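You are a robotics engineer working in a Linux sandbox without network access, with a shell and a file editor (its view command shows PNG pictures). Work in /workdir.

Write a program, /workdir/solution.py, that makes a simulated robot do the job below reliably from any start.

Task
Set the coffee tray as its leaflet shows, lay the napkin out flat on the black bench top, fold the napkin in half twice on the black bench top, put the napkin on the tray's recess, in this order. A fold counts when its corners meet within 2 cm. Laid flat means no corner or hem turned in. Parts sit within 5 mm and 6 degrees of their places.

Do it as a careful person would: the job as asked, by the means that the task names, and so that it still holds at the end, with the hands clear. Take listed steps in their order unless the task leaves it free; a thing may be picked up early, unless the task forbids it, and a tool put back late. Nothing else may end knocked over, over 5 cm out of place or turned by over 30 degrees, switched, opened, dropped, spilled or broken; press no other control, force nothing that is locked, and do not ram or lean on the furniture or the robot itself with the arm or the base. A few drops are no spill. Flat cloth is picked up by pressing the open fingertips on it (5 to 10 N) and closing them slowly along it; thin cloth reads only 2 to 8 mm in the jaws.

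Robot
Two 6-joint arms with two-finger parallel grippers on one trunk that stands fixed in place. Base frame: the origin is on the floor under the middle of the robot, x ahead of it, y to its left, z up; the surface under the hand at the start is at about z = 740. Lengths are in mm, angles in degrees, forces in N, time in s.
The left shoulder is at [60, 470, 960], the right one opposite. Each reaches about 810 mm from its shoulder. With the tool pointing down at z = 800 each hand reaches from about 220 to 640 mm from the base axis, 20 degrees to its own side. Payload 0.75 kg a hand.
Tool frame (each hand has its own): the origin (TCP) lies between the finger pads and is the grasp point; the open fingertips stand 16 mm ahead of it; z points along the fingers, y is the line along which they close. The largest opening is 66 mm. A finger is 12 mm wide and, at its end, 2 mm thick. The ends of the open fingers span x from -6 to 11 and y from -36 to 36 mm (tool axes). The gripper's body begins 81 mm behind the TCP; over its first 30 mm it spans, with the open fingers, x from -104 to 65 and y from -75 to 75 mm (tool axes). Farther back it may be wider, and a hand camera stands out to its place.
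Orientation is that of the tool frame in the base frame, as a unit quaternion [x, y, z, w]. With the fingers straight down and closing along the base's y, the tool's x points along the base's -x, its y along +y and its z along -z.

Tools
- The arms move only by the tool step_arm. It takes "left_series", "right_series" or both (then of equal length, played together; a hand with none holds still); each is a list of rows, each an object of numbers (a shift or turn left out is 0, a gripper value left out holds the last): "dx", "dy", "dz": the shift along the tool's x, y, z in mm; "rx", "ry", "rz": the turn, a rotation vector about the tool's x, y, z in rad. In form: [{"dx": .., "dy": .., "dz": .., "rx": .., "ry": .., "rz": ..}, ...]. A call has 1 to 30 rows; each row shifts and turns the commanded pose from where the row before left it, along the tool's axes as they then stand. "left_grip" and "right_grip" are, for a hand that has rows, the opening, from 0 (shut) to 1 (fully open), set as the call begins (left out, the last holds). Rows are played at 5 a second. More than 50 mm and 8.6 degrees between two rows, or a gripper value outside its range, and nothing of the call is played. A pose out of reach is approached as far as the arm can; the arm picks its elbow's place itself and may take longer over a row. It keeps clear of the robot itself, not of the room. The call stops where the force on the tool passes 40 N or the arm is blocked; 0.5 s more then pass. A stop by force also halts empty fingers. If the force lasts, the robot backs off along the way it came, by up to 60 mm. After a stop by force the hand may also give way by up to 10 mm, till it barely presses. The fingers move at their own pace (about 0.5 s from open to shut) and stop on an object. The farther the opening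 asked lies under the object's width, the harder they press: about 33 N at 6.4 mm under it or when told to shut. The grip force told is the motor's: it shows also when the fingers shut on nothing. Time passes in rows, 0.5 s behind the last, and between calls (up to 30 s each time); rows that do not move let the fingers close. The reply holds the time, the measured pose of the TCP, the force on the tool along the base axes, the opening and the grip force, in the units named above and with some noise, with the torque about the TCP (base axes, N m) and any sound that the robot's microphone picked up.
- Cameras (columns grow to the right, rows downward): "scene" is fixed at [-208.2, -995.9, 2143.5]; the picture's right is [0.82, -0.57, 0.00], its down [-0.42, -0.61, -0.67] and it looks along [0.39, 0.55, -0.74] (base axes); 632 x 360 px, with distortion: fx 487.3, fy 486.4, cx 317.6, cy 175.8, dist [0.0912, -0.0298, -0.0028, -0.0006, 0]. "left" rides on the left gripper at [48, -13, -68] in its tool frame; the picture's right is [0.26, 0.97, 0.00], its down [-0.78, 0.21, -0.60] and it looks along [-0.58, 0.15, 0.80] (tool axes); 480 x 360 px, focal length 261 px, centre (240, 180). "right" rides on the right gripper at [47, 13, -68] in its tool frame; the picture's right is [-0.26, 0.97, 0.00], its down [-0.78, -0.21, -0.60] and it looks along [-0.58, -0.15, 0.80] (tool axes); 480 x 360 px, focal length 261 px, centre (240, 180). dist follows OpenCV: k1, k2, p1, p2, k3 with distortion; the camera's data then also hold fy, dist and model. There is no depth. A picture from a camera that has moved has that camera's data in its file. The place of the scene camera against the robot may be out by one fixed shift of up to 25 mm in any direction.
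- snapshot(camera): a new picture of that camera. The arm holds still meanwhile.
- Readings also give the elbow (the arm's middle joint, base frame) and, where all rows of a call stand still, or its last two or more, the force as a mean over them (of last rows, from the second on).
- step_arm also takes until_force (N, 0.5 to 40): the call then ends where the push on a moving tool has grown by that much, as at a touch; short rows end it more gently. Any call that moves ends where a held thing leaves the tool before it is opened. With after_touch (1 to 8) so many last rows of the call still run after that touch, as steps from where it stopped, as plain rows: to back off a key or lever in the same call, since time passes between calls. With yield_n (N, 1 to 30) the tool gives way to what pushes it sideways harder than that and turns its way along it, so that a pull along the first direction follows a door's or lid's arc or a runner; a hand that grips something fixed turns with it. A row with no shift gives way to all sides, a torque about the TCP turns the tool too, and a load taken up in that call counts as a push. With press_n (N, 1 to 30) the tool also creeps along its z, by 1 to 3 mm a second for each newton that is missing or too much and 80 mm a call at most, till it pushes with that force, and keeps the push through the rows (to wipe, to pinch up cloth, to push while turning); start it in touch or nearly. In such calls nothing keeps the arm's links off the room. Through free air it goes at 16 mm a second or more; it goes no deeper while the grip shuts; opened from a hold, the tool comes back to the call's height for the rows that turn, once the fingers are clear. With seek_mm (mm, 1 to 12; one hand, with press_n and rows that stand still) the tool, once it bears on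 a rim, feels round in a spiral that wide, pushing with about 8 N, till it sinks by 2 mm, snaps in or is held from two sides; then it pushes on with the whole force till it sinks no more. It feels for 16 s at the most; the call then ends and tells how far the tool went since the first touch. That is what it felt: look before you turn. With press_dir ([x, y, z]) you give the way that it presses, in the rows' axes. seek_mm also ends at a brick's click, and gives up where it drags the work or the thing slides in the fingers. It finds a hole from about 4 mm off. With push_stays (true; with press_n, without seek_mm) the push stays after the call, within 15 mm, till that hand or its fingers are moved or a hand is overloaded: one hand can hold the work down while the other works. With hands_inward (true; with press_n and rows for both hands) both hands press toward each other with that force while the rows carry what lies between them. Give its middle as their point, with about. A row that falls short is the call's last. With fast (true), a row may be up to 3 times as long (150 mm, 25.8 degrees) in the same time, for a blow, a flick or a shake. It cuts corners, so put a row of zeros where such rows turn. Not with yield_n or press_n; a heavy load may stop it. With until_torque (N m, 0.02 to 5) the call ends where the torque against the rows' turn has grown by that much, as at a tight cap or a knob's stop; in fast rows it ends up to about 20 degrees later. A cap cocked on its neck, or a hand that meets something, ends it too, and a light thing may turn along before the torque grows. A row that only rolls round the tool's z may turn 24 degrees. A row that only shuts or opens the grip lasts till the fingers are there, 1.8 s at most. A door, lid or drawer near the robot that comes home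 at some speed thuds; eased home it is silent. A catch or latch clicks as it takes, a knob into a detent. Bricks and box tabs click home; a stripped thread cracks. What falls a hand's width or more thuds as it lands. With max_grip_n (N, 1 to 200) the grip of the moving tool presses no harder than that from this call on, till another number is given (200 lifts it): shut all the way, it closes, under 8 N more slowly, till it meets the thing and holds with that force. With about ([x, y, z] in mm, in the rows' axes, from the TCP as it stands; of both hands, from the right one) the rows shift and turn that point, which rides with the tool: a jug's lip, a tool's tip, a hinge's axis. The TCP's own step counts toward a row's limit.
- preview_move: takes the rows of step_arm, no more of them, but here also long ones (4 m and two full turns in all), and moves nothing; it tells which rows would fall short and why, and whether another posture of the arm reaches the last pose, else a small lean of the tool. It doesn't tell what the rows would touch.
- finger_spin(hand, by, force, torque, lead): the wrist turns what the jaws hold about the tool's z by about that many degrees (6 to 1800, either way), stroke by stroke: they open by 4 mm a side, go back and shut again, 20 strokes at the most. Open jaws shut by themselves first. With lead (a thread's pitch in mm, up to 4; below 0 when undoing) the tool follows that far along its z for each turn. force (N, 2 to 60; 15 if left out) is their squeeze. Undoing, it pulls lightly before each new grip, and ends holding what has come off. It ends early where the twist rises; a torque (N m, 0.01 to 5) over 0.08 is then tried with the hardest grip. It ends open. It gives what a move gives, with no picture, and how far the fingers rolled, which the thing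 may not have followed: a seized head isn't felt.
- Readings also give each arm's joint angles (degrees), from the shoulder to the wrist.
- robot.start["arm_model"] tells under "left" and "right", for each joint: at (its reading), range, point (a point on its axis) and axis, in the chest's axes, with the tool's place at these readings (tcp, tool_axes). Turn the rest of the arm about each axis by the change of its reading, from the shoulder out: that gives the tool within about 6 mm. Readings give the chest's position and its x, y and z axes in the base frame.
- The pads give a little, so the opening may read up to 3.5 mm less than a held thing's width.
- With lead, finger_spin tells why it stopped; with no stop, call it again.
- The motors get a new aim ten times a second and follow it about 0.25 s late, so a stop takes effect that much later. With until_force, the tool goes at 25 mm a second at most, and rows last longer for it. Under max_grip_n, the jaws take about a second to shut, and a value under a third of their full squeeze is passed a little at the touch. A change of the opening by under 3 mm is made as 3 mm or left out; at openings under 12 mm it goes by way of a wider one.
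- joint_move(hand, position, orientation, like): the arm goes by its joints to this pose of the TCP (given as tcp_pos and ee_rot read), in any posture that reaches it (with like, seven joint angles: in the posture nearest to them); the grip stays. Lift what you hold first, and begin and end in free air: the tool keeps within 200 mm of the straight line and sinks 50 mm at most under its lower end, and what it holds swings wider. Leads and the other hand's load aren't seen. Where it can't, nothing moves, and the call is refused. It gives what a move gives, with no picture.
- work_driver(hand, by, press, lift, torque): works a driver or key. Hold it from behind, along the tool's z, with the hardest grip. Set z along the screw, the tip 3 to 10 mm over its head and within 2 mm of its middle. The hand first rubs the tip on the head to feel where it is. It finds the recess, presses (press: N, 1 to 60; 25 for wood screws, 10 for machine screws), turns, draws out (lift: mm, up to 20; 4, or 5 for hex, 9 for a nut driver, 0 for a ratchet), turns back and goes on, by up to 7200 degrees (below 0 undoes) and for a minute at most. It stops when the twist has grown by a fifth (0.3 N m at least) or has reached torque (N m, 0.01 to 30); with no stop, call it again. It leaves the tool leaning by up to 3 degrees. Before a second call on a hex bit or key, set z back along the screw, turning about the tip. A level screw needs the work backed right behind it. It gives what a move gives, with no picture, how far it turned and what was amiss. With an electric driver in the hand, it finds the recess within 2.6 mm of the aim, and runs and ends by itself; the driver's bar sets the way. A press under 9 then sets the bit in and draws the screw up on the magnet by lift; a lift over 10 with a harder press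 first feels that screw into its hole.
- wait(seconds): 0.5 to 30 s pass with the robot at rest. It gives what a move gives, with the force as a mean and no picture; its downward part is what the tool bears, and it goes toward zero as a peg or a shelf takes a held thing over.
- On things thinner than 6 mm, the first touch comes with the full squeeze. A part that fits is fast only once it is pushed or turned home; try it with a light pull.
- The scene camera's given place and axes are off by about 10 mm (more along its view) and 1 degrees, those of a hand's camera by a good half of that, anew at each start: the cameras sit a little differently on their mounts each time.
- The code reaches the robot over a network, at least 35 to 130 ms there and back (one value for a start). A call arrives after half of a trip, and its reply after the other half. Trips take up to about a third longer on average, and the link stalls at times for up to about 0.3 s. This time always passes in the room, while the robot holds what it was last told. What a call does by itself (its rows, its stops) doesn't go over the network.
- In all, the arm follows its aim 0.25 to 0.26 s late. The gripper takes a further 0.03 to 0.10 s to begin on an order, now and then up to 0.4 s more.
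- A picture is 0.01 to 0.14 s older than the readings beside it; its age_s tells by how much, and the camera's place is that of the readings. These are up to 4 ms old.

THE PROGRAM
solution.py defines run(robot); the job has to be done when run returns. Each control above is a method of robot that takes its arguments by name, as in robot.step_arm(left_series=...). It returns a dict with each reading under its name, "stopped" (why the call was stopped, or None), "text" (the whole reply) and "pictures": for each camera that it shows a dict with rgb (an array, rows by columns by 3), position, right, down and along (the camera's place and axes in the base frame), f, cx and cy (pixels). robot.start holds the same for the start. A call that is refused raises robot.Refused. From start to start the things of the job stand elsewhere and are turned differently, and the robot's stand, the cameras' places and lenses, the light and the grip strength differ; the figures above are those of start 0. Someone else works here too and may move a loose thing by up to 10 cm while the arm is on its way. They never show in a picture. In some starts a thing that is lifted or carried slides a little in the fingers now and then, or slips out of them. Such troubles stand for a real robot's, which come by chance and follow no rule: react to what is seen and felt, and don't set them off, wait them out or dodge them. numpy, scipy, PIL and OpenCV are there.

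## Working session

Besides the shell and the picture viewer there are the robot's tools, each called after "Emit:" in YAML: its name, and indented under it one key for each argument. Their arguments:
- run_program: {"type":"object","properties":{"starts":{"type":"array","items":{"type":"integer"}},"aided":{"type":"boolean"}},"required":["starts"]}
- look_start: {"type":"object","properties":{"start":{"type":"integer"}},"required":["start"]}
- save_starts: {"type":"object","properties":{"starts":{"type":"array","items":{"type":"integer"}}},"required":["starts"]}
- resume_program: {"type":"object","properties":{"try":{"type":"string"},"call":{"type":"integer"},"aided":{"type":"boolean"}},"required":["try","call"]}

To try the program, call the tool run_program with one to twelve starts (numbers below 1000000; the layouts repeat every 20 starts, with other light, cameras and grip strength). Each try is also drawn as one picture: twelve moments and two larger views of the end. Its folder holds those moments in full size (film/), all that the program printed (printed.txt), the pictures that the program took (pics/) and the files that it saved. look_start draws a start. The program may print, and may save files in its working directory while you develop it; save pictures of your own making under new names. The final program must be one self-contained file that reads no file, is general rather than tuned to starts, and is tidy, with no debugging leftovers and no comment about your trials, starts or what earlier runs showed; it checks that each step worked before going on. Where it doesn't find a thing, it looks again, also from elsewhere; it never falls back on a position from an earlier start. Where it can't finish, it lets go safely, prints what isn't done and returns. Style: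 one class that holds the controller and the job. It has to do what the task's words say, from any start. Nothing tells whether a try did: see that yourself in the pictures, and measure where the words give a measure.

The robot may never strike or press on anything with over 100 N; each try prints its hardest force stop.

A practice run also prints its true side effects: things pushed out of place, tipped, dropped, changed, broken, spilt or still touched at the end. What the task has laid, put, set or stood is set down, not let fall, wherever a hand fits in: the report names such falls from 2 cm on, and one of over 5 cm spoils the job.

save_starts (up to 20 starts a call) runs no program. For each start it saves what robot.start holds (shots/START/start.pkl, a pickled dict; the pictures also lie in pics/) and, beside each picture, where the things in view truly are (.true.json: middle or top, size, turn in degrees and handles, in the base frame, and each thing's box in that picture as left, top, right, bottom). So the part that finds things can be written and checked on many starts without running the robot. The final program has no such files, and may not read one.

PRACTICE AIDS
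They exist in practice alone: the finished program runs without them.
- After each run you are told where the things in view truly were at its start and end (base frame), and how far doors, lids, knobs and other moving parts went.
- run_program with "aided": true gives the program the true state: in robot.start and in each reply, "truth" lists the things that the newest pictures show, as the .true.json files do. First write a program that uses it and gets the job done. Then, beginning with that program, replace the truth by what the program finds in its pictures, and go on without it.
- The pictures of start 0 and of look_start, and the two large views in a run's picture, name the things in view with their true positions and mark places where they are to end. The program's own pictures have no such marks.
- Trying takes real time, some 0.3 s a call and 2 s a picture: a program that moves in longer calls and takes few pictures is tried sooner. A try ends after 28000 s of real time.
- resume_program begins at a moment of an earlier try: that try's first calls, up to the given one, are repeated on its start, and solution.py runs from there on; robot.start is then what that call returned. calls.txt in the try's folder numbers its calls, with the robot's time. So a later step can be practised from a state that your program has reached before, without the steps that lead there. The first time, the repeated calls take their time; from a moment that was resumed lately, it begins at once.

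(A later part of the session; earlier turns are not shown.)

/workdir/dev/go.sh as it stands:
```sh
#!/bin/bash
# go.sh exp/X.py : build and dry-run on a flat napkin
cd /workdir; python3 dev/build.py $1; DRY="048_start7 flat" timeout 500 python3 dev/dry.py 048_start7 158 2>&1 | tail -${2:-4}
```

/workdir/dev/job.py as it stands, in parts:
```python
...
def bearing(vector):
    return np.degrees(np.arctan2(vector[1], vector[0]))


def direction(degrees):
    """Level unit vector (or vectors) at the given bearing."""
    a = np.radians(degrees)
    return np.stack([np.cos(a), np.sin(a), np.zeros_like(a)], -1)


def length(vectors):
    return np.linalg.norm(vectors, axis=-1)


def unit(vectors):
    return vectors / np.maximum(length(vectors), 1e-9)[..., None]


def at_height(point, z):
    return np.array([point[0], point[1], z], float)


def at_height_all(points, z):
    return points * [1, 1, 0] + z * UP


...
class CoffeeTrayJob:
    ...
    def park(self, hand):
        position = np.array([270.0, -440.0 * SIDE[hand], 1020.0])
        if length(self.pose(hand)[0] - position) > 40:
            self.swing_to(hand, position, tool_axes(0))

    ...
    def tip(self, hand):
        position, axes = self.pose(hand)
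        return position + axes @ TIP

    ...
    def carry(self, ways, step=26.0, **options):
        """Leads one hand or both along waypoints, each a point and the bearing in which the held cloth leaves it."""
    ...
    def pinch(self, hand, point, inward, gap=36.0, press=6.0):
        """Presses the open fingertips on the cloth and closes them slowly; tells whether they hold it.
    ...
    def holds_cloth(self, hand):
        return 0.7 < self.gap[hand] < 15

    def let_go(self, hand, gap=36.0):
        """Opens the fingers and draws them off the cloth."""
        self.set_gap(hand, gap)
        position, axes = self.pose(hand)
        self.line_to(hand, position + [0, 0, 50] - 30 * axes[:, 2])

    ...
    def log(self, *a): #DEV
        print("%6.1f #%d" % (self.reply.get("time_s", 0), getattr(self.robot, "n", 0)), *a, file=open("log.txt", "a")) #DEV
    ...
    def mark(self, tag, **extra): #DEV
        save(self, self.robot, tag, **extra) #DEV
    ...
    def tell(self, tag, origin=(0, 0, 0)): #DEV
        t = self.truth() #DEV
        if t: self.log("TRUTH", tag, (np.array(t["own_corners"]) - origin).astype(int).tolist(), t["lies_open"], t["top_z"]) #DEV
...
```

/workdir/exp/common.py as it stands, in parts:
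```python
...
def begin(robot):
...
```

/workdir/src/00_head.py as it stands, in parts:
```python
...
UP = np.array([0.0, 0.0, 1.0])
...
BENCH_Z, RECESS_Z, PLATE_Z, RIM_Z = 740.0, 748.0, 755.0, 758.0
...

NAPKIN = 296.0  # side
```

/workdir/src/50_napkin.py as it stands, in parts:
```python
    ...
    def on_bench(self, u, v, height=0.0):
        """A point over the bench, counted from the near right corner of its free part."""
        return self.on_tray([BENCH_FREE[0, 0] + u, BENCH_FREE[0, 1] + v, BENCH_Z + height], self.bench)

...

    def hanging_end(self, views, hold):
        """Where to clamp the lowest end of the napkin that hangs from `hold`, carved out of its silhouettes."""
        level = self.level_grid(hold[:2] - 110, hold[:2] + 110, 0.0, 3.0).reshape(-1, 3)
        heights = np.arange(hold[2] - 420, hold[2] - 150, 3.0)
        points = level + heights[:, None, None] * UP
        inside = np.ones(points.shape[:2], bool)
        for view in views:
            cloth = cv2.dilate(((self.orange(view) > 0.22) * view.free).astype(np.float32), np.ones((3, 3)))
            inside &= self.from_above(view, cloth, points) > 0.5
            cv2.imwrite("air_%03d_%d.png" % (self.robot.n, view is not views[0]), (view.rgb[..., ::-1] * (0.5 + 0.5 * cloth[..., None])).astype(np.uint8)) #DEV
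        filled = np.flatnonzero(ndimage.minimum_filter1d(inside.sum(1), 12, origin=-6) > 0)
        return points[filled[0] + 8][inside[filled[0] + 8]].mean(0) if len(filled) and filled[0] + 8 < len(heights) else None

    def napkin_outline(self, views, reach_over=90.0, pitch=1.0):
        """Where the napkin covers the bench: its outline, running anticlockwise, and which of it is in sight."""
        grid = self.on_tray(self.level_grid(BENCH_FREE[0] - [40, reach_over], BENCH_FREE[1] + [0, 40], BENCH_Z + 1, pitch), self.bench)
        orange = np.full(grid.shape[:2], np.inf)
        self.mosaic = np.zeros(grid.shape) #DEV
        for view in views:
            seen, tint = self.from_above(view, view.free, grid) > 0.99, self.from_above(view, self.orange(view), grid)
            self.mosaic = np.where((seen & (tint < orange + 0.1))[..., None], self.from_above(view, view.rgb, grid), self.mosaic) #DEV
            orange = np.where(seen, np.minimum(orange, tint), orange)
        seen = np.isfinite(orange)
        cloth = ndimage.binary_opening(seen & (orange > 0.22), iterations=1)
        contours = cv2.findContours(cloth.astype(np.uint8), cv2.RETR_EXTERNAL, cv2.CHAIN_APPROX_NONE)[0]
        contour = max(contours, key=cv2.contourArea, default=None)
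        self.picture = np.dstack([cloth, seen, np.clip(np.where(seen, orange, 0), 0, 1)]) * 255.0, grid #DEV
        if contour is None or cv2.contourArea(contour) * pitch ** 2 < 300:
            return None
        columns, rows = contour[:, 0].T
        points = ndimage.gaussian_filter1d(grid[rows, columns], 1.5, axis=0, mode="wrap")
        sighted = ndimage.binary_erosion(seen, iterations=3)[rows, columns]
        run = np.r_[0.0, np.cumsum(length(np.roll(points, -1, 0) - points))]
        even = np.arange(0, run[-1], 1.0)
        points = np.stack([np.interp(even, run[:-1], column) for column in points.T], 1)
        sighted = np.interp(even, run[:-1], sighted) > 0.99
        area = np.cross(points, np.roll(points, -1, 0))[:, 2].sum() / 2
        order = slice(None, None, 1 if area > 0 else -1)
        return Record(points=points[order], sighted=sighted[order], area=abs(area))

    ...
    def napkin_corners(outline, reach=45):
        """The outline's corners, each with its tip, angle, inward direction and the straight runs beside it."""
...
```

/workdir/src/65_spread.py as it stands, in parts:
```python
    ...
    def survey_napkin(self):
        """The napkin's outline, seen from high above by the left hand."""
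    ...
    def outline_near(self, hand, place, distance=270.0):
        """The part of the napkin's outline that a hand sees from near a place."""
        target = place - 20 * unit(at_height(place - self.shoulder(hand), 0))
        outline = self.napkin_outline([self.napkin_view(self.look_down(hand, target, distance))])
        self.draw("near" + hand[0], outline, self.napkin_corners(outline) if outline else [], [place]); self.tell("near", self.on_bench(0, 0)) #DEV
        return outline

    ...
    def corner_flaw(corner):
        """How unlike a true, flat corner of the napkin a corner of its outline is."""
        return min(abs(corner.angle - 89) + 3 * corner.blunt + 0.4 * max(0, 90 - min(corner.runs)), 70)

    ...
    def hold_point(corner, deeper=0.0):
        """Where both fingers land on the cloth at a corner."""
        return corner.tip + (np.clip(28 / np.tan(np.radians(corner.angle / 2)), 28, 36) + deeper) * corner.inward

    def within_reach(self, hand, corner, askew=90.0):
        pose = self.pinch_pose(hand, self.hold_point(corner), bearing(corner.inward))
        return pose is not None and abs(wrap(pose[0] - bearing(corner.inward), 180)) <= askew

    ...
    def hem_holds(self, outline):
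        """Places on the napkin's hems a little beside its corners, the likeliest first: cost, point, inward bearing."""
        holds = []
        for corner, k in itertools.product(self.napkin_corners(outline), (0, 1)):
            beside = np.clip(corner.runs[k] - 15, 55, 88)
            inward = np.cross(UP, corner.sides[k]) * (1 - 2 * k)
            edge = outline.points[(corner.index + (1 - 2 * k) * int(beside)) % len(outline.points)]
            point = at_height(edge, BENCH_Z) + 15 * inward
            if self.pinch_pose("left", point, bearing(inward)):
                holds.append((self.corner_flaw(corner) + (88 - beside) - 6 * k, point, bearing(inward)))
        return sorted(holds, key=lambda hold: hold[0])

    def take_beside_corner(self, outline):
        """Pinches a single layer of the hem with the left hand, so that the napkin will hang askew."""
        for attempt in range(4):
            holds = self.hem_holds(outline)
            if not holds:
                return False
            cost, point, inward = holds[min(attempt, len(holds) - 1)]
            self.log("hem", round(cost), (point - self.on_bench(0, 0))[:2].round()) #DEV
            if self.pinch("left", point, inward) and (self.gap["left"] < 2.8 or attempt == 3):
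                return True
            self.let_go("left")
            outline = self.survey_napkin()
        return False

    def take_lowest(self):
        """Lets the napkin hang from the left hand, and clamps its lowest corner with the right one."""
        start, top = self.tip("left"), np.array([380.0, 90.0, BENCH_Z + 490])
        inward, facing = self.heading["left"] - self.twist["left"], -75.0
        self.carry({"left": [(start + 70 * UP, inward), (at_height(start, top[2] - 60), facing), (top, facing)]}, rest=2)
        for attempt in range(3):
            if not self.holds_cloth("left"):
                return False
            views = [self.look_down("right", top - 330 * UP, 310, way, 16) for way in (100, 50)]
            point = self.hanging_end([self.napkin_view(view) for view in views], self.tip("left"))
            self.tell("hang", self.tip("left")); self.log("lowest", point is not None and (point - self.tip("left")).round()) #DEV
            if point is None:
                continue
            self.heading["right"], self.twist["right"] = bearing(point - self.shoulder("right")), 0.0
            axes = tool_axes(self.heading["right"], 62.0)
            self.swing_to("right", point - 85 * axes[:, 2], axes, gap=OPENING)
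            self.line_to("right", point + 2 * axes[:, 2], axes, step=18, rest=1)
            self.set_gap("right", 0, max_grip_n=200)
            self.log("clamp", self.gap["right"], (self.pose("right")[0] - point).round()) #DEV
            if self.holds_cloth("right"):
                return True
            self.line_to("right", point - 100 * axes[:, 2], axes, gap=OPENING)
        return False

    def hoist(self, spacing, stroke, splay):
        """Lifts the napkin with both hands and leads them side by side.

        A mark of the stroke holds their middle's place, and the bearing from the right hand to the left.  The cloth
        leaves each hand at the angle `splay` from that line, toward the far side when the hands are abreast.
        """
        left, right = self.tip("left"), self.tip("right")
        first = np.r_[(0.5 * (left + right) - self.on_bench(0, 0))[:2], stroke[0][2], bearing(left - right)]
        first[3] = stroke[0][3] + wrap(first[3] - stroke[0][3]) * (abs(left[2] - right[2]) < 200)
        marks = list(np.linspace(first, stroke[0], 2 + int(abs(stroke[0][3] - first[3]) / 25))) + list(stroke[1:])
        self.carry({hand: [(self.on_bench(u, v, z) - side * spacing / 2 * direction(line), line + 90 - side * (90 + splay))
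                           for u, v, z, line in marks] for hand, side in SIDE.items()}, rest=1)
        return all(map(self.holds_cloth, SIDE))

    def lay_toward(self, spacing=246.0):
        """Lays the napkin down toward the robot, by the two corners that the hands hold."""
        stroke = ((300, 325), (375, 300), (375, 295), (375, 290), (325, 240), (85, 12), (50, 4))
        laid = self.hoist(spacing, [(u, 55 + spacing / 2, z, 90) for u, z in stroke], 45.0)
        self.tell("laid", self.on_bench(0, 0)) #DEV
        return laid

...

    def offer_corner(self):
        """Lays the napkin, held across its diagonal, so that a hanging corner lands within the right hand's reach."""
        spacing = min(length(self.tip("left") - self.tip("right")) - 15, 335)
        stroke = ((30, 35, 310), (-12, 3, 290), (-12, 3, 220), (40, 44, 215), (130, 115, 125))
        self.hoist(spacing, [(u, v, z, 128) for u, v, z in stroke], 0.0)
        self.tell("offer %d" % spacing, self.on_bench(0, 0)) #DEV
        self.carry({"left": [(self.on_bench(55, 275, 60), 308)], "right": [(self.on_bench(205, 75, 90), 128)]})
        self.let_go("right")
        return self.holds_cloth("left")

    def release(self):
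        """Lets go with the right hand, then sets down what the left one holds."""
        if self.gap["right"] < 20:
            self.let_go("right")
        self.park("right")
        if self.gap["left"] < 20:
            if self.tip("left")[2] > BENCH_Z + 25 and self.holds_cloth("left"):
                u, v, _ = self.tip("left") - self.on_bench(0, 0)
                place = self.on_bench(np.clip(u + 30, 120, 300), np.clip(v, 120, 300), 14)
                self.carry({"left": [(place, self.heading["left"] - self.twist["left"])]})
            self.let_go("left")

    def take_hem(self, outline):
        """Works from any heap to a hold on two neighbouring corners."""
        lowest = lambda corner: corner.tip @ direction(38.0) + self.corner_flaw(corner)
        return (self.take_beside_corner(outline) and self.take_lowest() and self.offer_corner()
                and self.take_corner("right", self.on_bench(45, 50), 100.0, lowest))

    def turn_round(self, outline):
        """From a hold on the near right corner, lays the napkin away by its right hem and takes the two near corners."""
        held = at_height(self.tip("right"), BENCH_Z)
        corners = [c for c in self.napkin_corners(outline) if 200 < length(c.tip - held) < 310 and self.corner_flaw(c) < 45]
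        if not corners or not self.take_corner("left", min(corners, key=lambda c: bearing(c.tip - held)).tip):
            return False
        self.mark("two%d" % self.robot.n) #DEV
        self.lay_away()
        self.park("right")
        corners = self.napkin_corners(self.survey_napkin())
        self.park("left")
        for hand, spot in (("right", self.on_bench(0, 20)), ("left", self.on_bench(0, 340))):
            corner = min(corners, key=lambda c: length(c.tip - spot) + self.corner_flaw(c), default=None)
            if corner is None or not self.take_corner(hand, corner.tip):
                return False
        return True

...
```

View /tmp/m.png

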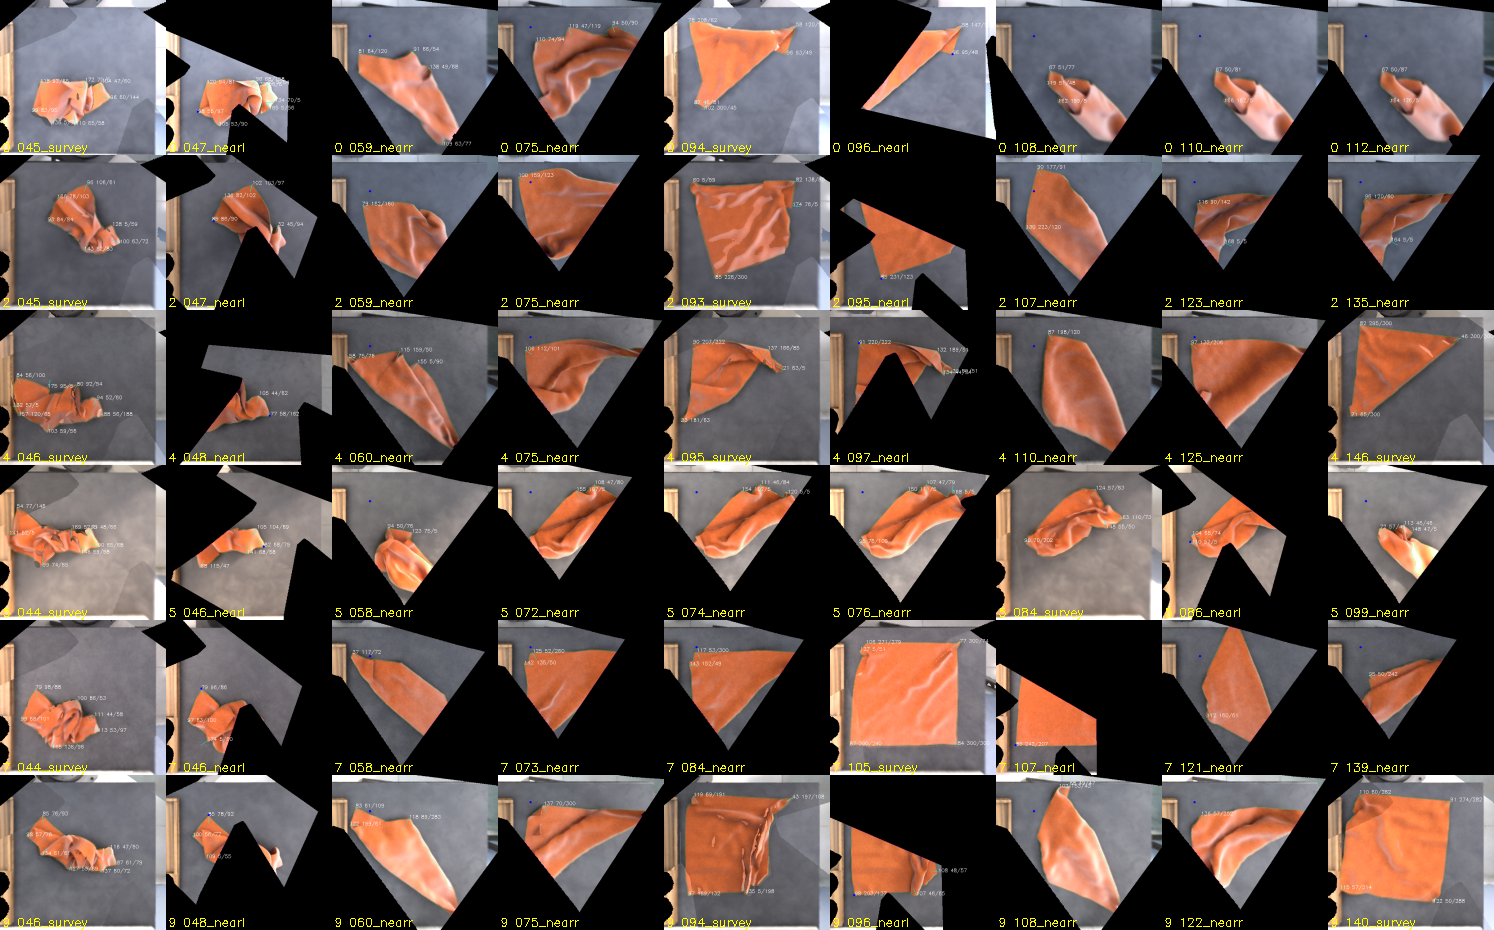

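```bash
cd /workdir; sed -n '83,108p' dev/65_spread_old.py; sed -n '102,116p;150,183p' dev/65_spread_loop.py
```

```text
    def find_hem(self, corner):
        """Works from any hold to two neighbouring corners, and lays the napkin down with the other two nearest."""
        for _ in range(3):
            head = self.trail_out() if self.take_corner("left", corner.tip) else None
            outline = self.survey_napkin()
            if head is None or outline is None:
                return
            corner = max(self.napkin_corners(outline), key=lambda c: length(c.tip - head) - 0.3 * c.angle)
            if length(corner.tip - head) > 345:
                break
        self.park("left")
        if not self.take_corner("right", head, 45) or not self.take_corner("left", corner.tip, beside=50):
            return
        self.mark("diag") #DEV
        self.lay_toward(np.clip(length(self.tip("left") - self.tip("right")), 240, 290))
        self.let_go("left")
        if not self.holds_cloth("right"):
            return
        outline, held = self.survey_napkin(), at_height(self.tip("right"), BENCH_Z)
        corners = self.napkin_corners(outline) if outline else []
        self.mark("half") #DEV
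        corners = [c for c in corners if 150 < length(c.tip - held) < 300 and self.corner_flaw(c) < 50]
        if corners and self.take_corner("left", min(corners, key=lambda c: bearing(c.tip - held)).tip):
            self.mark("two") #DEV
            self.lay_away(240.0)

    def second_corner(self, outline, first):
        """The best corner for the left hand; and 1 or -1 if a hem runs to it from the first, anticlockwise or not."""
        options = []
        for corner in self.napkin_corners(outline):
            span = length(first - corner.tip)
            if span > 190 and self.within_reach("left", corner):
                askew = [np.degrees(np.arccos(np.clip(side @ unit(first - corner.tip), -1, 1))) for side in corner.sides]
                k = int(np.argmin(askew))
                flaw = self.corner_flaw(corner) + 0.6 * askew[k] + 0.1 * max(0, 200 - corner.runs[k]) + 0.2 * max(0, 250 - span)
                if flaw < 42 and span < NAPKIN + 20:
                    options.append((flaw - 8 * (k == 0), corner, 2 * k - 1))
                else:
                    options.append((100 + self.corner_flaw(corner) - 0.3 * span + 100, corner, 0))
        return min(options, key=lambda option: option[0])[1:] if options else (None, 0)

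    def heap_up(self, outline):
        """Picks the napkin up anywhere and lays it out in the middle of the bench."""
        points = 0.5 * (outline.points[::40] + outline.points.mean(0))
        for point in sorted(at_height_all(points, BENCH_Z), key=lambda p: length(p - self.on_bench(215, 190)))[:4]:
            if self.pinch("left", point, bearing(point - self.shoulder("left")), 44.0):
                way = [point + 300 * UP, self.on_bench(300, 260, 300), self.on_bench(130, 130, 14)]
                self.carry({"left": [(place, self.heading["left"]) for place in way]})
                return

    def lay_again(self, outline):
        """Takes the napkin by its two best corners and lays it anew; what trails comes down flat."""
        first, outline = self.first_corner(outline)
        if first is None:
            return self.heap_up(outline)
        place, true = first.tip, self.corner_flaw(first) < 25
        second, hem = self.second_corner(outline, place)
        if second is None:
            return self.heap_up(outline)
        self.park("left")
        if not self.take_corner("right", first):
            return
        for turn_ in range(3):
            self.log("pair", round(self.corner_flaw(first)), true, second and round(self.corner_flaw(second)), hem) #DEV
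            if second is None or not self.take_corner("left", second):
                return
            spacing = 246.0 if hem else np.clip(length(self.tip("left") - self.tip("right")), 205, 290)
            if hem > 0 or not true or turn_ == 2:
                return self.lay_away(spacing)
            if not self.lay_toward(spacing) or hem < 0:
                return
            self.let_go("left")
            place = at_height(self.tip("right"), BENCH_Z) - 26 * direction(self.heading["right"])
            second, hem = self.second_corner(self.survey_napkin(), place)
```

```bash
cd /workdir; cp src/65_spread.py dev/65_spread_air.py; cp src/50_napkin.py dev/50_napkin_air.py; python3 - <<'E'
import re
s=open('src/65_spread.py').read()
a=s.index('    def take_beside_corner'); b=s.index('    def hoist')
s=s[:a]+'''    def take_beside_corner(self, outline):
        """Pinches a single layer of the hem with the left hand, so that the napkin will hang askew."""
        tried = []
        for attempt in range(4):
            holds = [hold for hold in self.hem_holds(outline) if all(length(hold[1] - point) > 30 for point in tried)]
            if not holds:
                return False
            cost, point, inward = holds[0]
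            tried.append(point)
            self.log("hem", round(cost), (point - self.on_bench(0, 0))[:2].round()); self.tell("from", point) #DEV
            if self.pinch("left", point, inward) and (self.gap["left"] < ONE_LAYER or attempt == 3):
                return True
            self.let_go("left")
            outline = self.survey_napkin()
        return False

    def trail_out(self, spot, drop):
        """Lifts the napkin by the left hand and lays it out at length from `spot`, given how far it hangs down."""
        start, inward = self.tip("left"), self.heading["left"] - self.twist["left"]
        stroke = ((15, drop + 70), (0, drop + 30), (0, drop - 35), (65, drop - 45), (drop + 15, 25), (drop + 30, 15))
        rise = [(start + 70 * UP, inward), (at_height(0.5 * (start + self.on_bench(140, 160)), BENCH_Z + 420), 220)]
        self.carry({"left": rise + [(spot + run * direction(40) + z * UP, 220) for run, z in stroke]}, rest=1)
        return self.holds_cloth("left")

    def find_tail(self):
        """The corner that trails farthest behind the left hand."""
        outline = self.outline_near("right", self.on_bench(90, 85), 330)
        if outline is None:
            return None
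        points, head = at_height_all(outline.points, BENCH_Z), at_height(self.tip("left"), BENCH_Z)
        end = points[np.argmax(length(points - head))]
        tails = [c for c in self.napkin_corners(outline) if length(c.tip - head) > length(end - head) - 35]
        return min(tails, key=lambda c: self.corner_flaw(c) - 0.5 * length(c.tip - head),
                   default=Record(tip=end, angle=120.0, inward=unit(head - end)))

    def take_tail(self):
        """Trails the napkin out until its lowest corner lies where the right hand can pinch it."""
        spot, drop, goal = self.on_bench(-5, 5), 345.0, self.on_bench(25, 30)
        for attempt in range(3):
            tail = self.trail_out(spot, drop) and self.find_tail()
            for _ in range(2):
                if not tail or self.within_reach("right", tail, 50) or (goal - tail.tip)[:2].max() < 0:
                    break
                self.carry({"left": [(self.tip("left") + np.maximum(goal - tail.tip, 0) + 10 * direction(40), 220)]})
                tail = self.find_tail()
            if not tail:
                return False
            seen = length((self.tip("left") - tail.tip)[:2])
            self.log("tail", (tail.tip - self.on_bench(0, 0))[:2].round(), round(seen), round(tail.angle)); self.tell("tail", tail.tip) #DEV
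            if not 270 < seen < 385:
                return False
            for deeper in (0.0, 8.0) if self.within_reach("right", tail, 50) else ():
                if self.pinch("right", self.hold_point(tail, deeper), bearing(tail.inward), 38 + deeper, 7):
                    return True
                self.let_go("right")
            self.park("right")
            spot, drop = spot + 0.6 * np.cross(direction(40), goal - tail.tip)[2] * direction(130), seen
        return False

'''+s[b:]
a=s.index('    def offer_corner'); b=s.index('    def release')
s=s[:a]+s[b:]
a=s.index('    def take_hem'); b=s.index('    def turn_round')
s=s[:a]+s[b:]
s=s.replace("np.clip(corner.runs[k] - 15, 55, 88)","np.clip(corner.runs[k] - 15, 55, 130)").replace("(88 - beside) - 6 * k","max(100 - beside, 0) * 0.7")
open('src/65_spread.py','w').write(s)
s=open('src/50_napkin.py').read()
a=s.index('    def hanging_end'); b=s.index('    def napkin_outline')
open('src/50_napkin.py','w').write(s[:a]+s[b:])
s=open('src/00_head.py').read()
s=s.replace('NAPKIN = 296.0  # side','NAPKIN = 296.0  # side\nONE_LAYER = 2.2  # the most that the jaws read on a pleat of one layer')
open('src/00_head.py','w').write(s)
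E
cat > exp/flat5.py <<'E'
exec(open('/workdir/exp/common.py').read())
def run(robot):
    J,x=begin(robot)
    for k in range(4):
        o=J.survey_napkin(); J.mark('c%d'%k)
        if J.take_beside_corner(o) and J.take_tail():
            J.mark('tail%d'%k)
            if J.lay_toward(np.clip(length(J.tip('left')-J.tip('right'))-15,240,290)):
                J.let_go('left')
                if J.turn_round(J.survey_napkin()): J.lay_toward(); J.release(); break
        J.release()
    o=J.survey_napkin(); J.mark('c9')
E
dev/go.sh exp/flat5.py
```

```text
dry ok: calls 87 rows 717 cpu 1
```

Emit:
run_program:
  starts: [0,2,4,5,7,9,11,13]
  aided: true

```text
start 0: the program ran to its end; ended at 603 s after 293 calls; force stops 0; side effects: none; picture: runs/075_start0/film.png
truly, at the start (base frame, mm): small water glass middle [610.0, -238.0, 776.0], turned -57.0 degrees; brass candle dish middle [503.0, -238.0, 746.0], turned -80.0 degrees; mini pumpkin middle [724.0, -266.0, 763.0], turned -94.0 degrees; red sugar pot middle [415.0, -242.0, 759.0], turned -90.0 degrees; little cream jug middle [333.0, -235.0, 766.0], turned -163.0 degrees; little saucer middle [381.0, -321.0, 748.0], turned -96.0 degrees; green coffee cup middle [298.0, -318.0, 765.0], turned -84.0 degrees; wooden sugar lid middle [482.0, -319.0, 753.0], turned -84.0 degrees; night light candle middle [590.0, -313.0, 751.0], turned -112.0 degrees; napkin middle [500.0, 206.0, 757.0], its own corners [[496.0, 313.0, 742.0], [491.0, 222.0, 740.0], [450.0, 119.0, 741.0], [461.0, 116.0, 743.0]], 21% lying open; black bench top top [545.0, 33.0, 740.0], turned 90.0 degrees; tray's recess top [391.0, -72.0, 748.0], turned -90.0 degrees; oak coffee tray middle [460.0, -72.0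, 749.0], turned -90.0 degrees; raffia spool middle [395.0, -435.0, 754.0], turned -90.0 degrees; pin frog middle [315.0, -435.0, 750.0], turned -90.0 degrees; stem tape middle [475.0, -435.0, 749.0], turned -90.0 degrees
truly, at the end (base frame, mm): small water glass middle [610.0, -238.0, 776.0], turned -57.0 degrees; brass candle dish middle [503.0, -238.0, 746.0], turned -80.0 degrees; mini pumpkin middle [724.0, -266.0, 763.0], turned -94.0 degrees; red sugar pot middle [415.0, -242.0, 759.0], turned -90.0 degrees; little cream jug middle [333.0, -235.0, 766.0], turned -163.0 degrees; little saucer middle [381.0, -321.0, 748.0], turned -96.0 degrees; green coffee cup middle [298.0, -318.0, 765.0], turned -84.0 degrees; wooden sugar lid middle [482.0, -319.0, 753.0], turned -84.0 degrees; night light candle middle [590.0, -313.0, 751.0], turned -112.0 degrees; napkin middle [483.0, 242.0, 755.0], its own corners [[390.0, 230.0, 742.0], [472.0, 322.0, 750.0], [393.0, 210.0, 741.0], [421.0, 177.0, 744.0]], 21% lying open; black bench top top [545.0, 33.0, 740.0], turned 90.0 degrees; tray's recess top [391.0, -72.0, 748.0], turned -90.0 degrees; pin frog middle [315.0, -435.0, 750.0], turned -90.0 degrees; raffia spool middle [395.0, -435.0, 754.0], turned -90.0 degrees; brown box right front ear middle [317.0, -592.0, 741.0], turned to -0.0 degrees (shut 90.0, open 0.0); brown box inner wall middle [430.0, -532.0, 741.0], turned to -0.0 degrees (shut 90.0, open 0.0)
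truly, parts that move: brown box right front ear turns from 90 (shut) to 0 (open) degrees: -0 at the start, -0 to -0 on the way, -0 at the end; brown box inner wall turns from 90 (shut) to 0 (open) degrees: -0 at the start, -0 to -0 on the way, -0 at the end; brown box wall top turns from 90 (shut) to 0 (open) degrees: -0 at the start, -0 to -0 on the way, -0 at the end

start 2: the program ran to its end; ended at 324 s after 160 calls; force stops 0; side effects: none; picture: runs/075_start2/film.png
truly, at the start (base frame, mm): small water glass middle [723.0, -265.0, 776.0], turned 140.0 degrees; brass candle dish middle [681.0, -425.0, 746.0], turned 75.0 degrees; mini pumpkin middle [696.0, -350.0, 763.0], turned 99.0 degrees; red sugar pot middle [354.0, -461.0, 759.0], turned -77.0 degrees; little cream jug middle [536.0, -343.0, 766.0], turned 96.0 degrees; little saucer middle [430.0, -359.0, 748.0], turned 71.0 degrees; green coffee cup middle [300.0, -361.0, 765.0], turned -79.0 degrees; wooden sugar lid middle [494.0, -455.0, 753.0], turned -147.0 degrees; night light candle middle [602.0, -407.0, 751.0], turned 108.0 degrees; napkin middle [416.0, 140.0, 760.0], its own corners [[466.0, 237.0, 741.0], [413.0, 145.0, 741.0], [336.0, 71.0, 741.0], [308.0, 143.0, 741.0]], 22% lying open; black bench top top [545.0, -67.0, 740.0], turned 90.0 degrees; tray's recess top [391.0, -172.0, 748.0], turned -90.0 degrees; oak coffee tray middle [460.0, -172.0, 749.0], turned -90.0 degrees; pin frog middle [315.0, -535.0, 750.0], turned -90.0 degrees; raffia spool middle [395.0, -535.0, 754.0], turned -90.0 degrees; stem tape middle [475.0, -535.0, 749.0], turned -90.0 degrees
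truly, at the end (base frame, mm): small water glass middle [723.0, -265.0, 776.0], turned 140.0 degrees; brass candle dish middle [681.0, -425.0, 746.0], turned 75.0 degrees; mini pumpkin middle [696.0, -350.0, 763.0], turned 99.0 degrees; red sugar pot middle [354.0, -461.0, 759.0], turned -77.0 degrees; little cream jug middle [536.0, -343.0, 766.0], turned 96.0 degrees; little saucer middle [430.0, -359.0, 748.0], turned 71.0 degrees; green coffee cup middle [300.0, -361.0, 765.0], turned -79.0 degrees; wooden sugar lid middle [494.0, -455.0, 753.0], turned -147.0 degrees; night light candle middle [602.0, -407.0, 751.0], turned 108.0 degrees; napkin middle [428.0, 130.0, 742.0], its own corners [[565.0, 284.0, 742.0], [564.0, -5.0, 759.0], [284.0, -16.0, 749.0], [281.0, 266.0, 743.0]], 93% lying open; black bench top top [545.0, -67.0, 740.0], turned 90.0 degrees; tray's recess top [391.0, -172.0, 748.0], turned -90.0 degrees; pin frog middle [315.0, -535.0, 750.0], turned -90.0 degrees; raffia spool middle [395.0, -535.0, 754.0], turned -90.0 degrees; stem tape middle [475.0, -535.0, 749.0], turned -90.0 degrees; oak coffee tray middle [460.0, -172.0, 749.0], turned -90.0 degrees
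truly, parts that move: brown box inner wall turns from 90 (shut) to 0 (open) degrees: -0 at the start, -0 to -0 on the way, -0 at the end

start 4: the program ran to its end; ended at 608 s after 297 calls; force stops 0; side effects: none; picture: runs/075_start4/film.png
truly, at the start (base frame, mm): small water glass middle [683.0, -231.0, 776.0], turned 0.0 degrees; brass candle dish middle [420.0, -241.0, 746.0], turned -72.0 degrees; mini pumpkin middle [682.0, -311.0, 763.0], turned -70.0 degrees; red sugar pot middle [596.0, -243.0, 759.0], turned 176.0 degrees; little cream jug middle [295.0, -237.0, 766.0], turned -77.0 degrees; little saucer middle [389.0, -357.0, 748.0], turned -179.0 degrees; green coffee cup middle [300.0, -314.0, 765.0], turned -94.0 degrees; wooden sugar lid middle [507.0, -251.0, 753.0], turned -83.0 degrees; night light candle middle [527.0, -328.0, 751.0], turned -95.0 degrees; napkin middle [486.0, 178.0, 761.0], its own corners [[517.0, 292.0, 745.0], [486.0, 199.0, 741.0], [412.0, 49.0, 741.0], [525.0, 215.0, 771.0]], 26% lying open; black bench top top [545.0, 33.0, 740.0], turned 90.0 degrees; tray's recess top [391.0, -72.0, 748.0], turned -90.0 degrees; oak coffee tray middle [460.0, -72.0, 749.0], turned -90.0 degrees; raffia spool middle [395.0, -435.0, 754.0], turned -90.0 degrees; pin frog middle [315.0, -435.0, 750.0], turned -90.0 degrees; stem tape middle [475.0, -435.0, 749.0], turned -90.0 degrees
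truly, at the end (base frame, mm): small water glass middle [683.0, -231.0, 776.0], turned 0.0 degrees; brass candle dish middle [420.0, -241.0, 746.0], turned -72.0 degrees; mini pumpkin middle [682.0, -311.0, 763.0], turned -70.0 degrees; red sugar pot middle [596.0, -243.0, 759.0], turned 176.0 degrees; little cream jug middle [295.0, -237.0, 766.0], turned -77.0 degrees; little saucer middle [389.0, -357.0, 748.0], turned -179.0 degrees; green coffee cup middle [300.0, -314.0, 765.0], turned -94.0 degrees; wooden sugar lid middle [507.0, -251.0, 753.0], turned -83.0 degrees; night light candle middle [527.0, -328.0, 751.0], turned -95.0 degrees; napkin middle [389.0, 244.0, 745.0], its own corners [[547.0, 365.0, 748.0], [305.0, 353.0, 741.0], [240.0, 113.0, 741.0], [516.0, 109.0, 741.0]], 79% lying open; black bench top top [545.0, 33.0, 740.0], turned 90.0 degrees; tray's recess top [391.0, -72.0, 748.0], turned -90.0 degrees; pin frog middle [315.0, -435.0, 750.0], turned -90.0 degrees; raffia spool middle [395.0, -435.0, 754.0], turned -90.0 degrees; brown box right front ear middle [317.0, -592.0, 741.0], turned to -0.0 degrees (shut 90.0, open 0.0); brown box inner wall middle [430.0, -532.0, 741.0], turned to -0.0 degrees (shut 90.0, open 0.0)
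truly, parts that move: brown box right front ear turns from 90 (shut) to 0 (open) degrees: -0 at the start, -0 to -0 on the way, -0 at the end; brown box inner wall turns from 90 (shut) to 0 (open) degrees: -0 at the start, -0 to -0 on the way, -0 at the end

start 5: the program ran to its end; ended at 476 s after 236 calls; force stops 0; side effects: none; picture: runs/075_start5/film.png
truly, at the start (base frame, mm): small water glass middle [592.0, -371.0, 776.0], turned -83.0 degrees; brass candle dish middle [503.0, -337.0, 746.0], turned -104.0 degrees; mini pumpkin middle [707.0, -294.0, 763.0], turned 153.0 degrees; red sugar pot middle [420.0, -341.0, 759.0], turned -178.0 degrees; little cream jug middle [336.0, -332.0, 766.0], turned -57.0 degrees; little saucer middle [422.0, -421.0, 748.0], turned -30.0 degrees; green coffee cup middle [322.0, -438.0, 765.0], turned -36.0 degrees; wooden sugar lid middle [747.0, -380.0, 753.0], turned -152.0 degrees; night light candle middle [532.0, -440.0, 751.0], turned 93.0 degrees; napkin middle [428.0, 58.0, 759.0], its own corners [[449.0, 180.0, 742.0], [434.0, 80.0, 741.0], [342.0, -50.0, 741.0], [469.0, 58.0, 751.0]], 22% lying open; black bench top top [545.0, -67.0, 740.0], turned 90.0 degrees; tray's recess top [391.0, -172.0, 748.0], turned -90.0 degrees; oak coffee tray middle [460.0, -172.0, 749.0], turned -90.0 degrees; raffia spool middle [395.0, -535.0, 754.0], turned -90.0 degrees; pin frog middle [315.0, -535.0, 750.0], turned -90.0 degrees; stem tape middle [475.0, -535.0, 749.0], turned -90.0 degrees
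truly, at the end (base frame, mm): small water glass middle [592.0, -371.0, 776.0], turned -83.0 degrees; mini pumpkin middle [707.0, -294.0, 763.0], turned 153.0 degrees; red sugar pot middle [420.0, -341.0, 759.0], turned -178.0 degrees; little cream jug middle [336.0, -332.0, 766.0], turned -57.0 degrees; little saucer middle [422.0, -421.0, 748.0], turned -30.0 degrees; green coffee cup middle [322.0, -438.0, 765.0], turned -36.0 degrees; wooden sugar lid middle [747.0, -380.0, 753.0], turned -152.0 degrees; night light candle middle [532.0, -440.0, 751.0], turned 93.0 degrees; napkin middle [419.0, 108.0, 742.0], its own corners [[541.0, -52.0, 741.0], [272.0, -17.0, 741.0], [289.0, 264.0, 745.0], [577.0, 238.0, 741.0]], 94% lying open; black bench top top [545.0, -67.0, 740.0], turned 90.0 degrees; tray's recess top [391.0, -172.0, 748.0], turned -90.0 degrees; pin frog middle [315.0, -535.0, 750.0], turned -90.0 degrees; raffia spool middle [395.0, -535.0, 754.0], turned -90.0 degrees; stem tape middle [475.0, -535.0, 749.0], turned -90.0 degrees; oak coffee tray middle [460.0, -172.0, 749.0], turned -90.0 degrees; brown box inner wall middle [430.0, -632.0, 741.0], turned to -0.0 degrees (shut 90.0, open 0.0)
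truly, parts that move: brown box inner wall turns from 90 (shut) to 0 (open) degrees: -0 at the start, -0 to -0 on the way, -0 at the end

start 7: the program ran to its end; ended at 408 s after 209 calls; force stops 0; side effects: none; picture: runs/075_start7/film.png
truly, at the start (base frame, mm): small water glass middle [581.0, -346.0, 776.0], turned -99.0 degrees; brass candle dish middle [508.0, -340.0, 746.0], turned -91.0 degrees; mini pumpkin middle [552.0, -435.0, 763.0], turned -37.0 degrees; red sugar pot middle [428.0, -341.0, 759.0], turned -105.0 degrees; little cream jug middle [346.0, -338.0, 766.0], turned 2.0 degrees; little saucer middle [395.0, -426.0, 748.0], turned -90.0 degrees; green coffee cup middle [302.0, -416.0, 765.0], turned -82.0 degrees; wooden sugar lid middle [465.0, -420.0, 753.0], turned -90.0 degrees; night light candle middle [730.0, -271.0, 751.0], turned -150.0 degrees; napkin middle [502.0, 84.0, 755.0], its own corners [[531.0, 180.0, 741.0], [486.0, 103.0, 740.0], [418.0, 3.0, 741.0], [510.0, 64.0, 776.0]], 23% lying open; black bench top top [545.0, -67.0, 740.0], turned 90.0 degrees; tray's recess top [391.0, -172.0, 748.0], turned -90.0 degrees; stem tape middle [475.0, -535.0, 749.0], turned -90.0 degrees; raffia spool middle [395.0, -535.0, 754.0], turned -90.0 degrees; votive middle [555.0, -530.0, 753.0], turned -90.0 degrees; oak coffee tray middle [460.0, -172.0, 749.0], turned -90.0 degrees
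truly, at the end (base frame, mm): small water glass middle [581.0, -346.0, 776.0], turned -99.0 degrees; brass candle dish middle [508.0, -340.0, 746.0], turned -91.0 degrees; mini pumpkin middle [552.0, -435.0, 763.0], turned -37.0 degrees; red sugar pot middle [428.0, -341.0, 759.0], turned -105.0 degrees; little cream jug middle [346.0, -338.0, 766.0], turned 2.0 degrees; little saucer middle [395.0, -426.0, 748.0], turned -90.0 degrees; green coffee cup middle [302.0, -416.0, 765.0], turned -82.0 degrees; wooden sugar lid middle [465.0, -420.0, 753.0], turned -90.0 degrees; night light candle middle [730.0, -271.0, 751.0], turned -150.0 degrees; napkin middle [415.0, 119.0, 743.0], its own corners [[563.0, 253.0, 758.0], [548.0, -35.0, 741.0], [263.0, -7.0, 741.0], [287.0, 269.0, 741.0]], 92% lying open; black bench top top [545.0, -67.0, 740.0], turned 90.0 degrees; tray's recess top [391.0, -172.0, 748.0], turned -90.0 degrees; pin frog middle [315.0, -535.0, 750.0], turned -90.0 degrees; raffia spool middle [395.0, -535.0, 754.0], turned -90.0 degrees; stem tape middle [475.0, -535.0, 749.0], turned -90.0 degrees; brown box inner wall middle [430.0, -632.0, 741.0], turned to -0.0 degrees (shut 90.0, open 0.0)
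truly, parts that move: brown box inner wall turns from 90 (shut) to 0 (open) degrees: -0 at the start, -0 to -0 on the way, -0 at the end

start 9: the program ran to its end; ended at 477 s after 233 calls; force stops 1, the hardest at 40 N; side effects: none; picture: runs/075_start9/film.png
truly, at the start (base frame, mm): small water glass middle [655.0, -232.0, 776.0], turned 85.0 degrees; brass candle dish middle [545.0, -262.0, 746.0], turned -76.0 degrees; mini pumpkin middle [637.0, -310.0, 763.0], turned 86.0 degrees; red sugar pot middle [436.0, -243.0, 759.0], turned -80.0 degrees; little cream jug middle [318.0, -225.0, 766.0], turned 0.0 degrees; little saucer middle [377.0, -318.0, 748.0], turned -89.0 degrees; green coffee cup middle [287.0, -314.0, 765.0], turned 41.0 degrees; wooden sugar lid middle [466.0, -325.0, 753.0], turned -92.0 degrees; night light candle middle [563.0, -327.0, 751.0], turned 88.0 degrees; napkin middle [432.0, 214.0, 758.0], its own corners [[474.0, 328.0, 741.0], [439.0, 239.0, 741.0], [337.0, 124.0, 741.0], [447.0, 203.0, 775.0]], 22% lying open; black bench top top [545.0, 33.0, 740.0], turned 90.0 degrees; tray's recess top [391.0, -72.0, 748.0], turned -90.0 degrees; oak coffee tray middle [460.0, -72.0, 749.0], turned -90.0 degrees; raffia spool middle [395.0, -435.0, 754.0], turned -90.0 degrees; pin frog middle [315.0, -435.0, 750.0], turned -90.0 degrees; stem tape middle [475.0, -435.0, 749.0], turned -90.0 degrees
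truly, at the end (base frame, mm): small water glass middle [655.0, -232.0, 776.0], turned 85.0 degrees; brass candle dish middle [545.0, -262.0, 746.0], turned -76.0 degrees; mini pumpkin middle [637.0, -310.0, 763.0], turned 86.0 degrees; red sugar pot middle [436.0, -243.0, 759.0], turned -80.0 degrees; little cream jug middle [318.0, -225.0, 766.0], turned 0.0 degrees; little saucer middle [377.0, -318.0, 748.0], turned -89.0 degrees; green coffee cup middle [287.0, -314.0, 765.0], turned 41.0 degrees; wooden sugar lid middle [466.0, -325.0, 753.0], turned -92.0 degrees; night light candle middle [563.0, -327.0, 751.0], turned 88.0 degrees; napkin middle [375.0, 138.0, 752.0], its own corners [[302.0, 116.0, 741.0], [341.0, 56.0, 753.0], [320.0, 61.0, 760.0], [300.0, 179.0, 741.0]], 23% lying open; black bench top top [545.0, 33.0, 740.0], turned 90.0 degrees; tray's recess top [391.0, -72.0, 748.0], turned -90.0 degrees; pin frog middle [315.0, -435.0, 750.0], turned -90.0 degrees; raffia spool middle [395.0, -435.0, 754.0], turned -90.0 degrees; brown box right front ear middle [317.0, -592.0, 741.0], turned to -0.0 degrees (shut 90.0, open 0.0); brown box inner wall middle [430.0, -532.0, 741.0], turned to -0.0 degrees (shut 90.0, open 0.0)
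truly, parts that move: brown box inner wall turns from 90 (shut) to 0 (open) degrees: -0 at the start, -0 to -0 on the way, -0 at the end; brown box right front ear turns from 90 (shut) to 0 (open) degrees: -0 at the start, -0 to -0 on the way, -0 at the end; brown box front wall turns from 90 (shut) to 0 (open) degrees: -0 at the start, -0 to -0 on the way, -0 at the end; brown box right side turns from 90 (shut) to 0 (open) degrees: -0 at the start, -0 to -0 on the way, -0 at the end; brown box left front ear turns from 90 (shut) to 0 (open) degrees: -0 at the start, -0 to -0 on the way, -0 at the end

start 11: the program ran to its end; ended at 495 s after 243 calls; force stops 0; side effects: none; picture: runs/075_start11/film.png
truly, at the start (base frame, mm): small water glass middle [676.0, -197.0, 776.0], turned -16.0 degrees; brass candle dish middle [748.0, -299.0, 746.0], turned 82.0 degrees; mini pumpkin middle [646.0, -283.0, 763.0], turned 15.0 degrees; red sugar pot middle [425.0, -241.0, 759.0], turned -103.0 degrees; little cream jug middle [337.0, -238.0, 766.0], turned -3.0 degrees; little saucer middle [387.0, -320.0, 748.0], turned -90.0 degrees; green coffee cup middle [307.0, -320.0, 765.0], turned -90.0 degrees; wooden sugar lid middle [466.0, -327.0, 753.0], turned -95.0 degrees; night light candle middle [532.0, -295.0, 751.0], turned 102.0 degrees; napkin middle [461.0, 221.0, 756.0], its own corners [[462.0, 345.0, 745.0], [453.0, 248.0, 741.0], [408.0, 118.0, 741.0], [457.0, 208.0, 758.0]], 23% lying open; black bench top top [545.0, 33.0, 740.0], turned 90.0 degrees; tray's recess top [391.0, -72.0, 748.0], turned -90.0 degrees; oak coffee tray middle [460.0, -72.0, 749.0], turned -90.0 degrees; raffia spool middle [395.0, -435.0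, 754.0], turned -90.0 degrees; stem tape middle [475.0, -435.0, 749.0], turned -90.0 degrees; pin frog middle [315.0, -435.0, 750.0], turned -90.0 degrees
truly, at the end (base frame, mm): small water glass middle [676.0, -197.0, 776.0], turned -16.0 degrees; brass candle dish middle [748.0, -299.0, 746.0], turned 82.0 degrees; mini pumpkin middle [646.0, -283.0, 763.0], turned 15.0 degrees; red sugar pot middle [425.0, -241.0, 759.0], turned -103.0 degrees; little cream jug middle [337.0, -238.0, 766.0], turned -3.0 degrees; little saucer middle [387.0, -320.0, 748.0], turned -90.0 degrees; green coffee cup middle [307.0, -320.0, 765.0], turned -90.0 degrees; wooden sugar lid middle [466.0, -327.0, 753.0], turned -95.0 degrees; night light candle middle [532.0, -295.0, 751.0], turned 102.0 degrees; napkin middle [406.0, 215.0, 742.0], its own corners [[268.0, 366.0, 741.0], [272.0, 76.0, 744.0], [547.0, 63.0, 741.0], [549.0, 355.0, 750.0]], 95% lying open; tray's recess top [391.0, -72.0, 748.0], turned -90.0 degrees; pin frog middle [315.0, -435.0, 750.0], turned -90.0 degrees; raffia spool middle [395.0, -435.0, 754.0], turned -90.0 degrees; brown box right front ear middle [317.0, -592.0, 741.0], turned to -0.0 degrees (shut 90.0, open 0.0); brown box inner wall middle [430.0, -532.0, 741.0], turned to -0.0 degrees (shut 90.0, open 0.0); stem tape middle [475.0, -435.0, 749.0], turned -90.0 degrees
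truly, parts that move: brown box right front ear turns from 90 (shut) to 0 (open) degrees: -0 at the start, -0 to -0 on the way, -0 at the end; brown box inner wall turns from 90 (shut) to 0 (open) degrees: -0 at the start, -0 to -0 on the way, -0 at the end

start 13: the program ran to its end; ended at 639 s after 252 calls; force stops 0; side effects: none; picture: runs/075_start13/film.png
truly, at the start (base frame, mm): small water glass middle [597.0, -153.0, 776.0], turned -92.0 degrees; brass candle dish middle [509.0, -164.0, 746.0], turned -83.0 degrees; mini pumpkin middle [604.0, -225.0, 763.0], turned -86.0 degrees; red sugar pot middle [414.0, -143.0, 759.0], turned -74.0 degrees; little cream jug middle [334.0, -129.0, 766.0], turned 69.0 degrees; little saucer middle [387.0, -220.0, 748.0], turned -90.0 degrees; green coffee cup middle [300.0, -226.0, 765.0], turned 106.0 degrees; wooden sugar lid middle [471.0, -234.0, 753.0], turned 0.0 degrees; night light candle middle [682.0, -209.0, 751.0], turned 21.0 degrees; napkin middle [478.0, 300.0, 755.0], its own corners [[500.0, 413.0, 741.0], [460.0, 335.0, 741.0], [339.0, 251.0, 741.0], [481.0, 225.0, 745.0]], 26% lying open; black bench top top [545.0, 133.0, 740.0], turned 90.0 degrees; tray's recess top [391.0, 28.0, 748.0], turned -90.0 degrees; oak coffee tray middle [460.0, 28.0, 749.0], turned -90.0 degrees; pin frog middle [315.0, -335.0, 750.0], turned -90.0 degrees; raffia spool middle [395.0, -335.0, 754.0], turned -90.0 degrees; stem tape middle [475.0, -335.0, 749.0], turned -90.0 degrees
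truly, at the end (base frame, mm): small water glass middle [597.0, -153.0, 776.0], turned -92.0 degrees; brass candle dish middle [509.0, -164.0, 746.0], turned -83.0 degrees; mini pumpkin middle [604.0, -225.0, 763.0], turned -86.0 degrees; red sugar pot middle [414.0, -143.0, 759.0], turned -74.0 degrees; little cream jug middle [334.0, -129.0, 766.0], turned 69.0 degrees; little saucer middle [387.0, -220.0, 748.0], turned -90.0 degrees; green coffee cup middle [300.0, -226.0, 765.0], turned 106.0 degrees; wooden sugar lid middle [471.0, -234.0, 753.0], turned 0.0 degrees; night light candle middle [682.0, -209.0, 751.0], turned 21.0 degrees; napkin middle [478.0, 202.0, 751.0], its own corners [[459.0, 117.0, 756.0], [652.0, 303.0, 741.0], [490.0, 109.0, 755.0], [287.0, 196.0, 746.0]], 50% lying open; black bench top top [545.0, 133.0, 740.0], turned 90.0 degrees; brown box right front ear middle [317.0, -492.0, 741.0], turned to -0.0 degrees (shut 90.0, open 0.0); pin frog middle [315.0, -335.0, 750.0], turned -90.0 degrees; raffia spool middle [395.0, -335.0, 754.0], turned -90.0 degrees; brown box inner wall middle [430.0, -432.0, 741.0], turned to -0.0 degrees (shut 90.0, open 0.0); brown box wall top middle [430.0, -461.0, 741.0], turned to -0.0 degrees (shut 90.0, open 0.0)
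truly, parts that move: brown box right front ear turns from 90 (shut) to 0 (open) degrees: -0 at the start, -0 to -0 on the way, -0 at the end; brown box inner wall turns from 90 (shut) to 0 (open) degrees: -0 at the start, -0 to -0 on the way, -0 at the end; brown box wall top turns from 90 (shut) to 0 (open) degrees: -0 at the start, -0 to -0 on the way, -0 at the end
```

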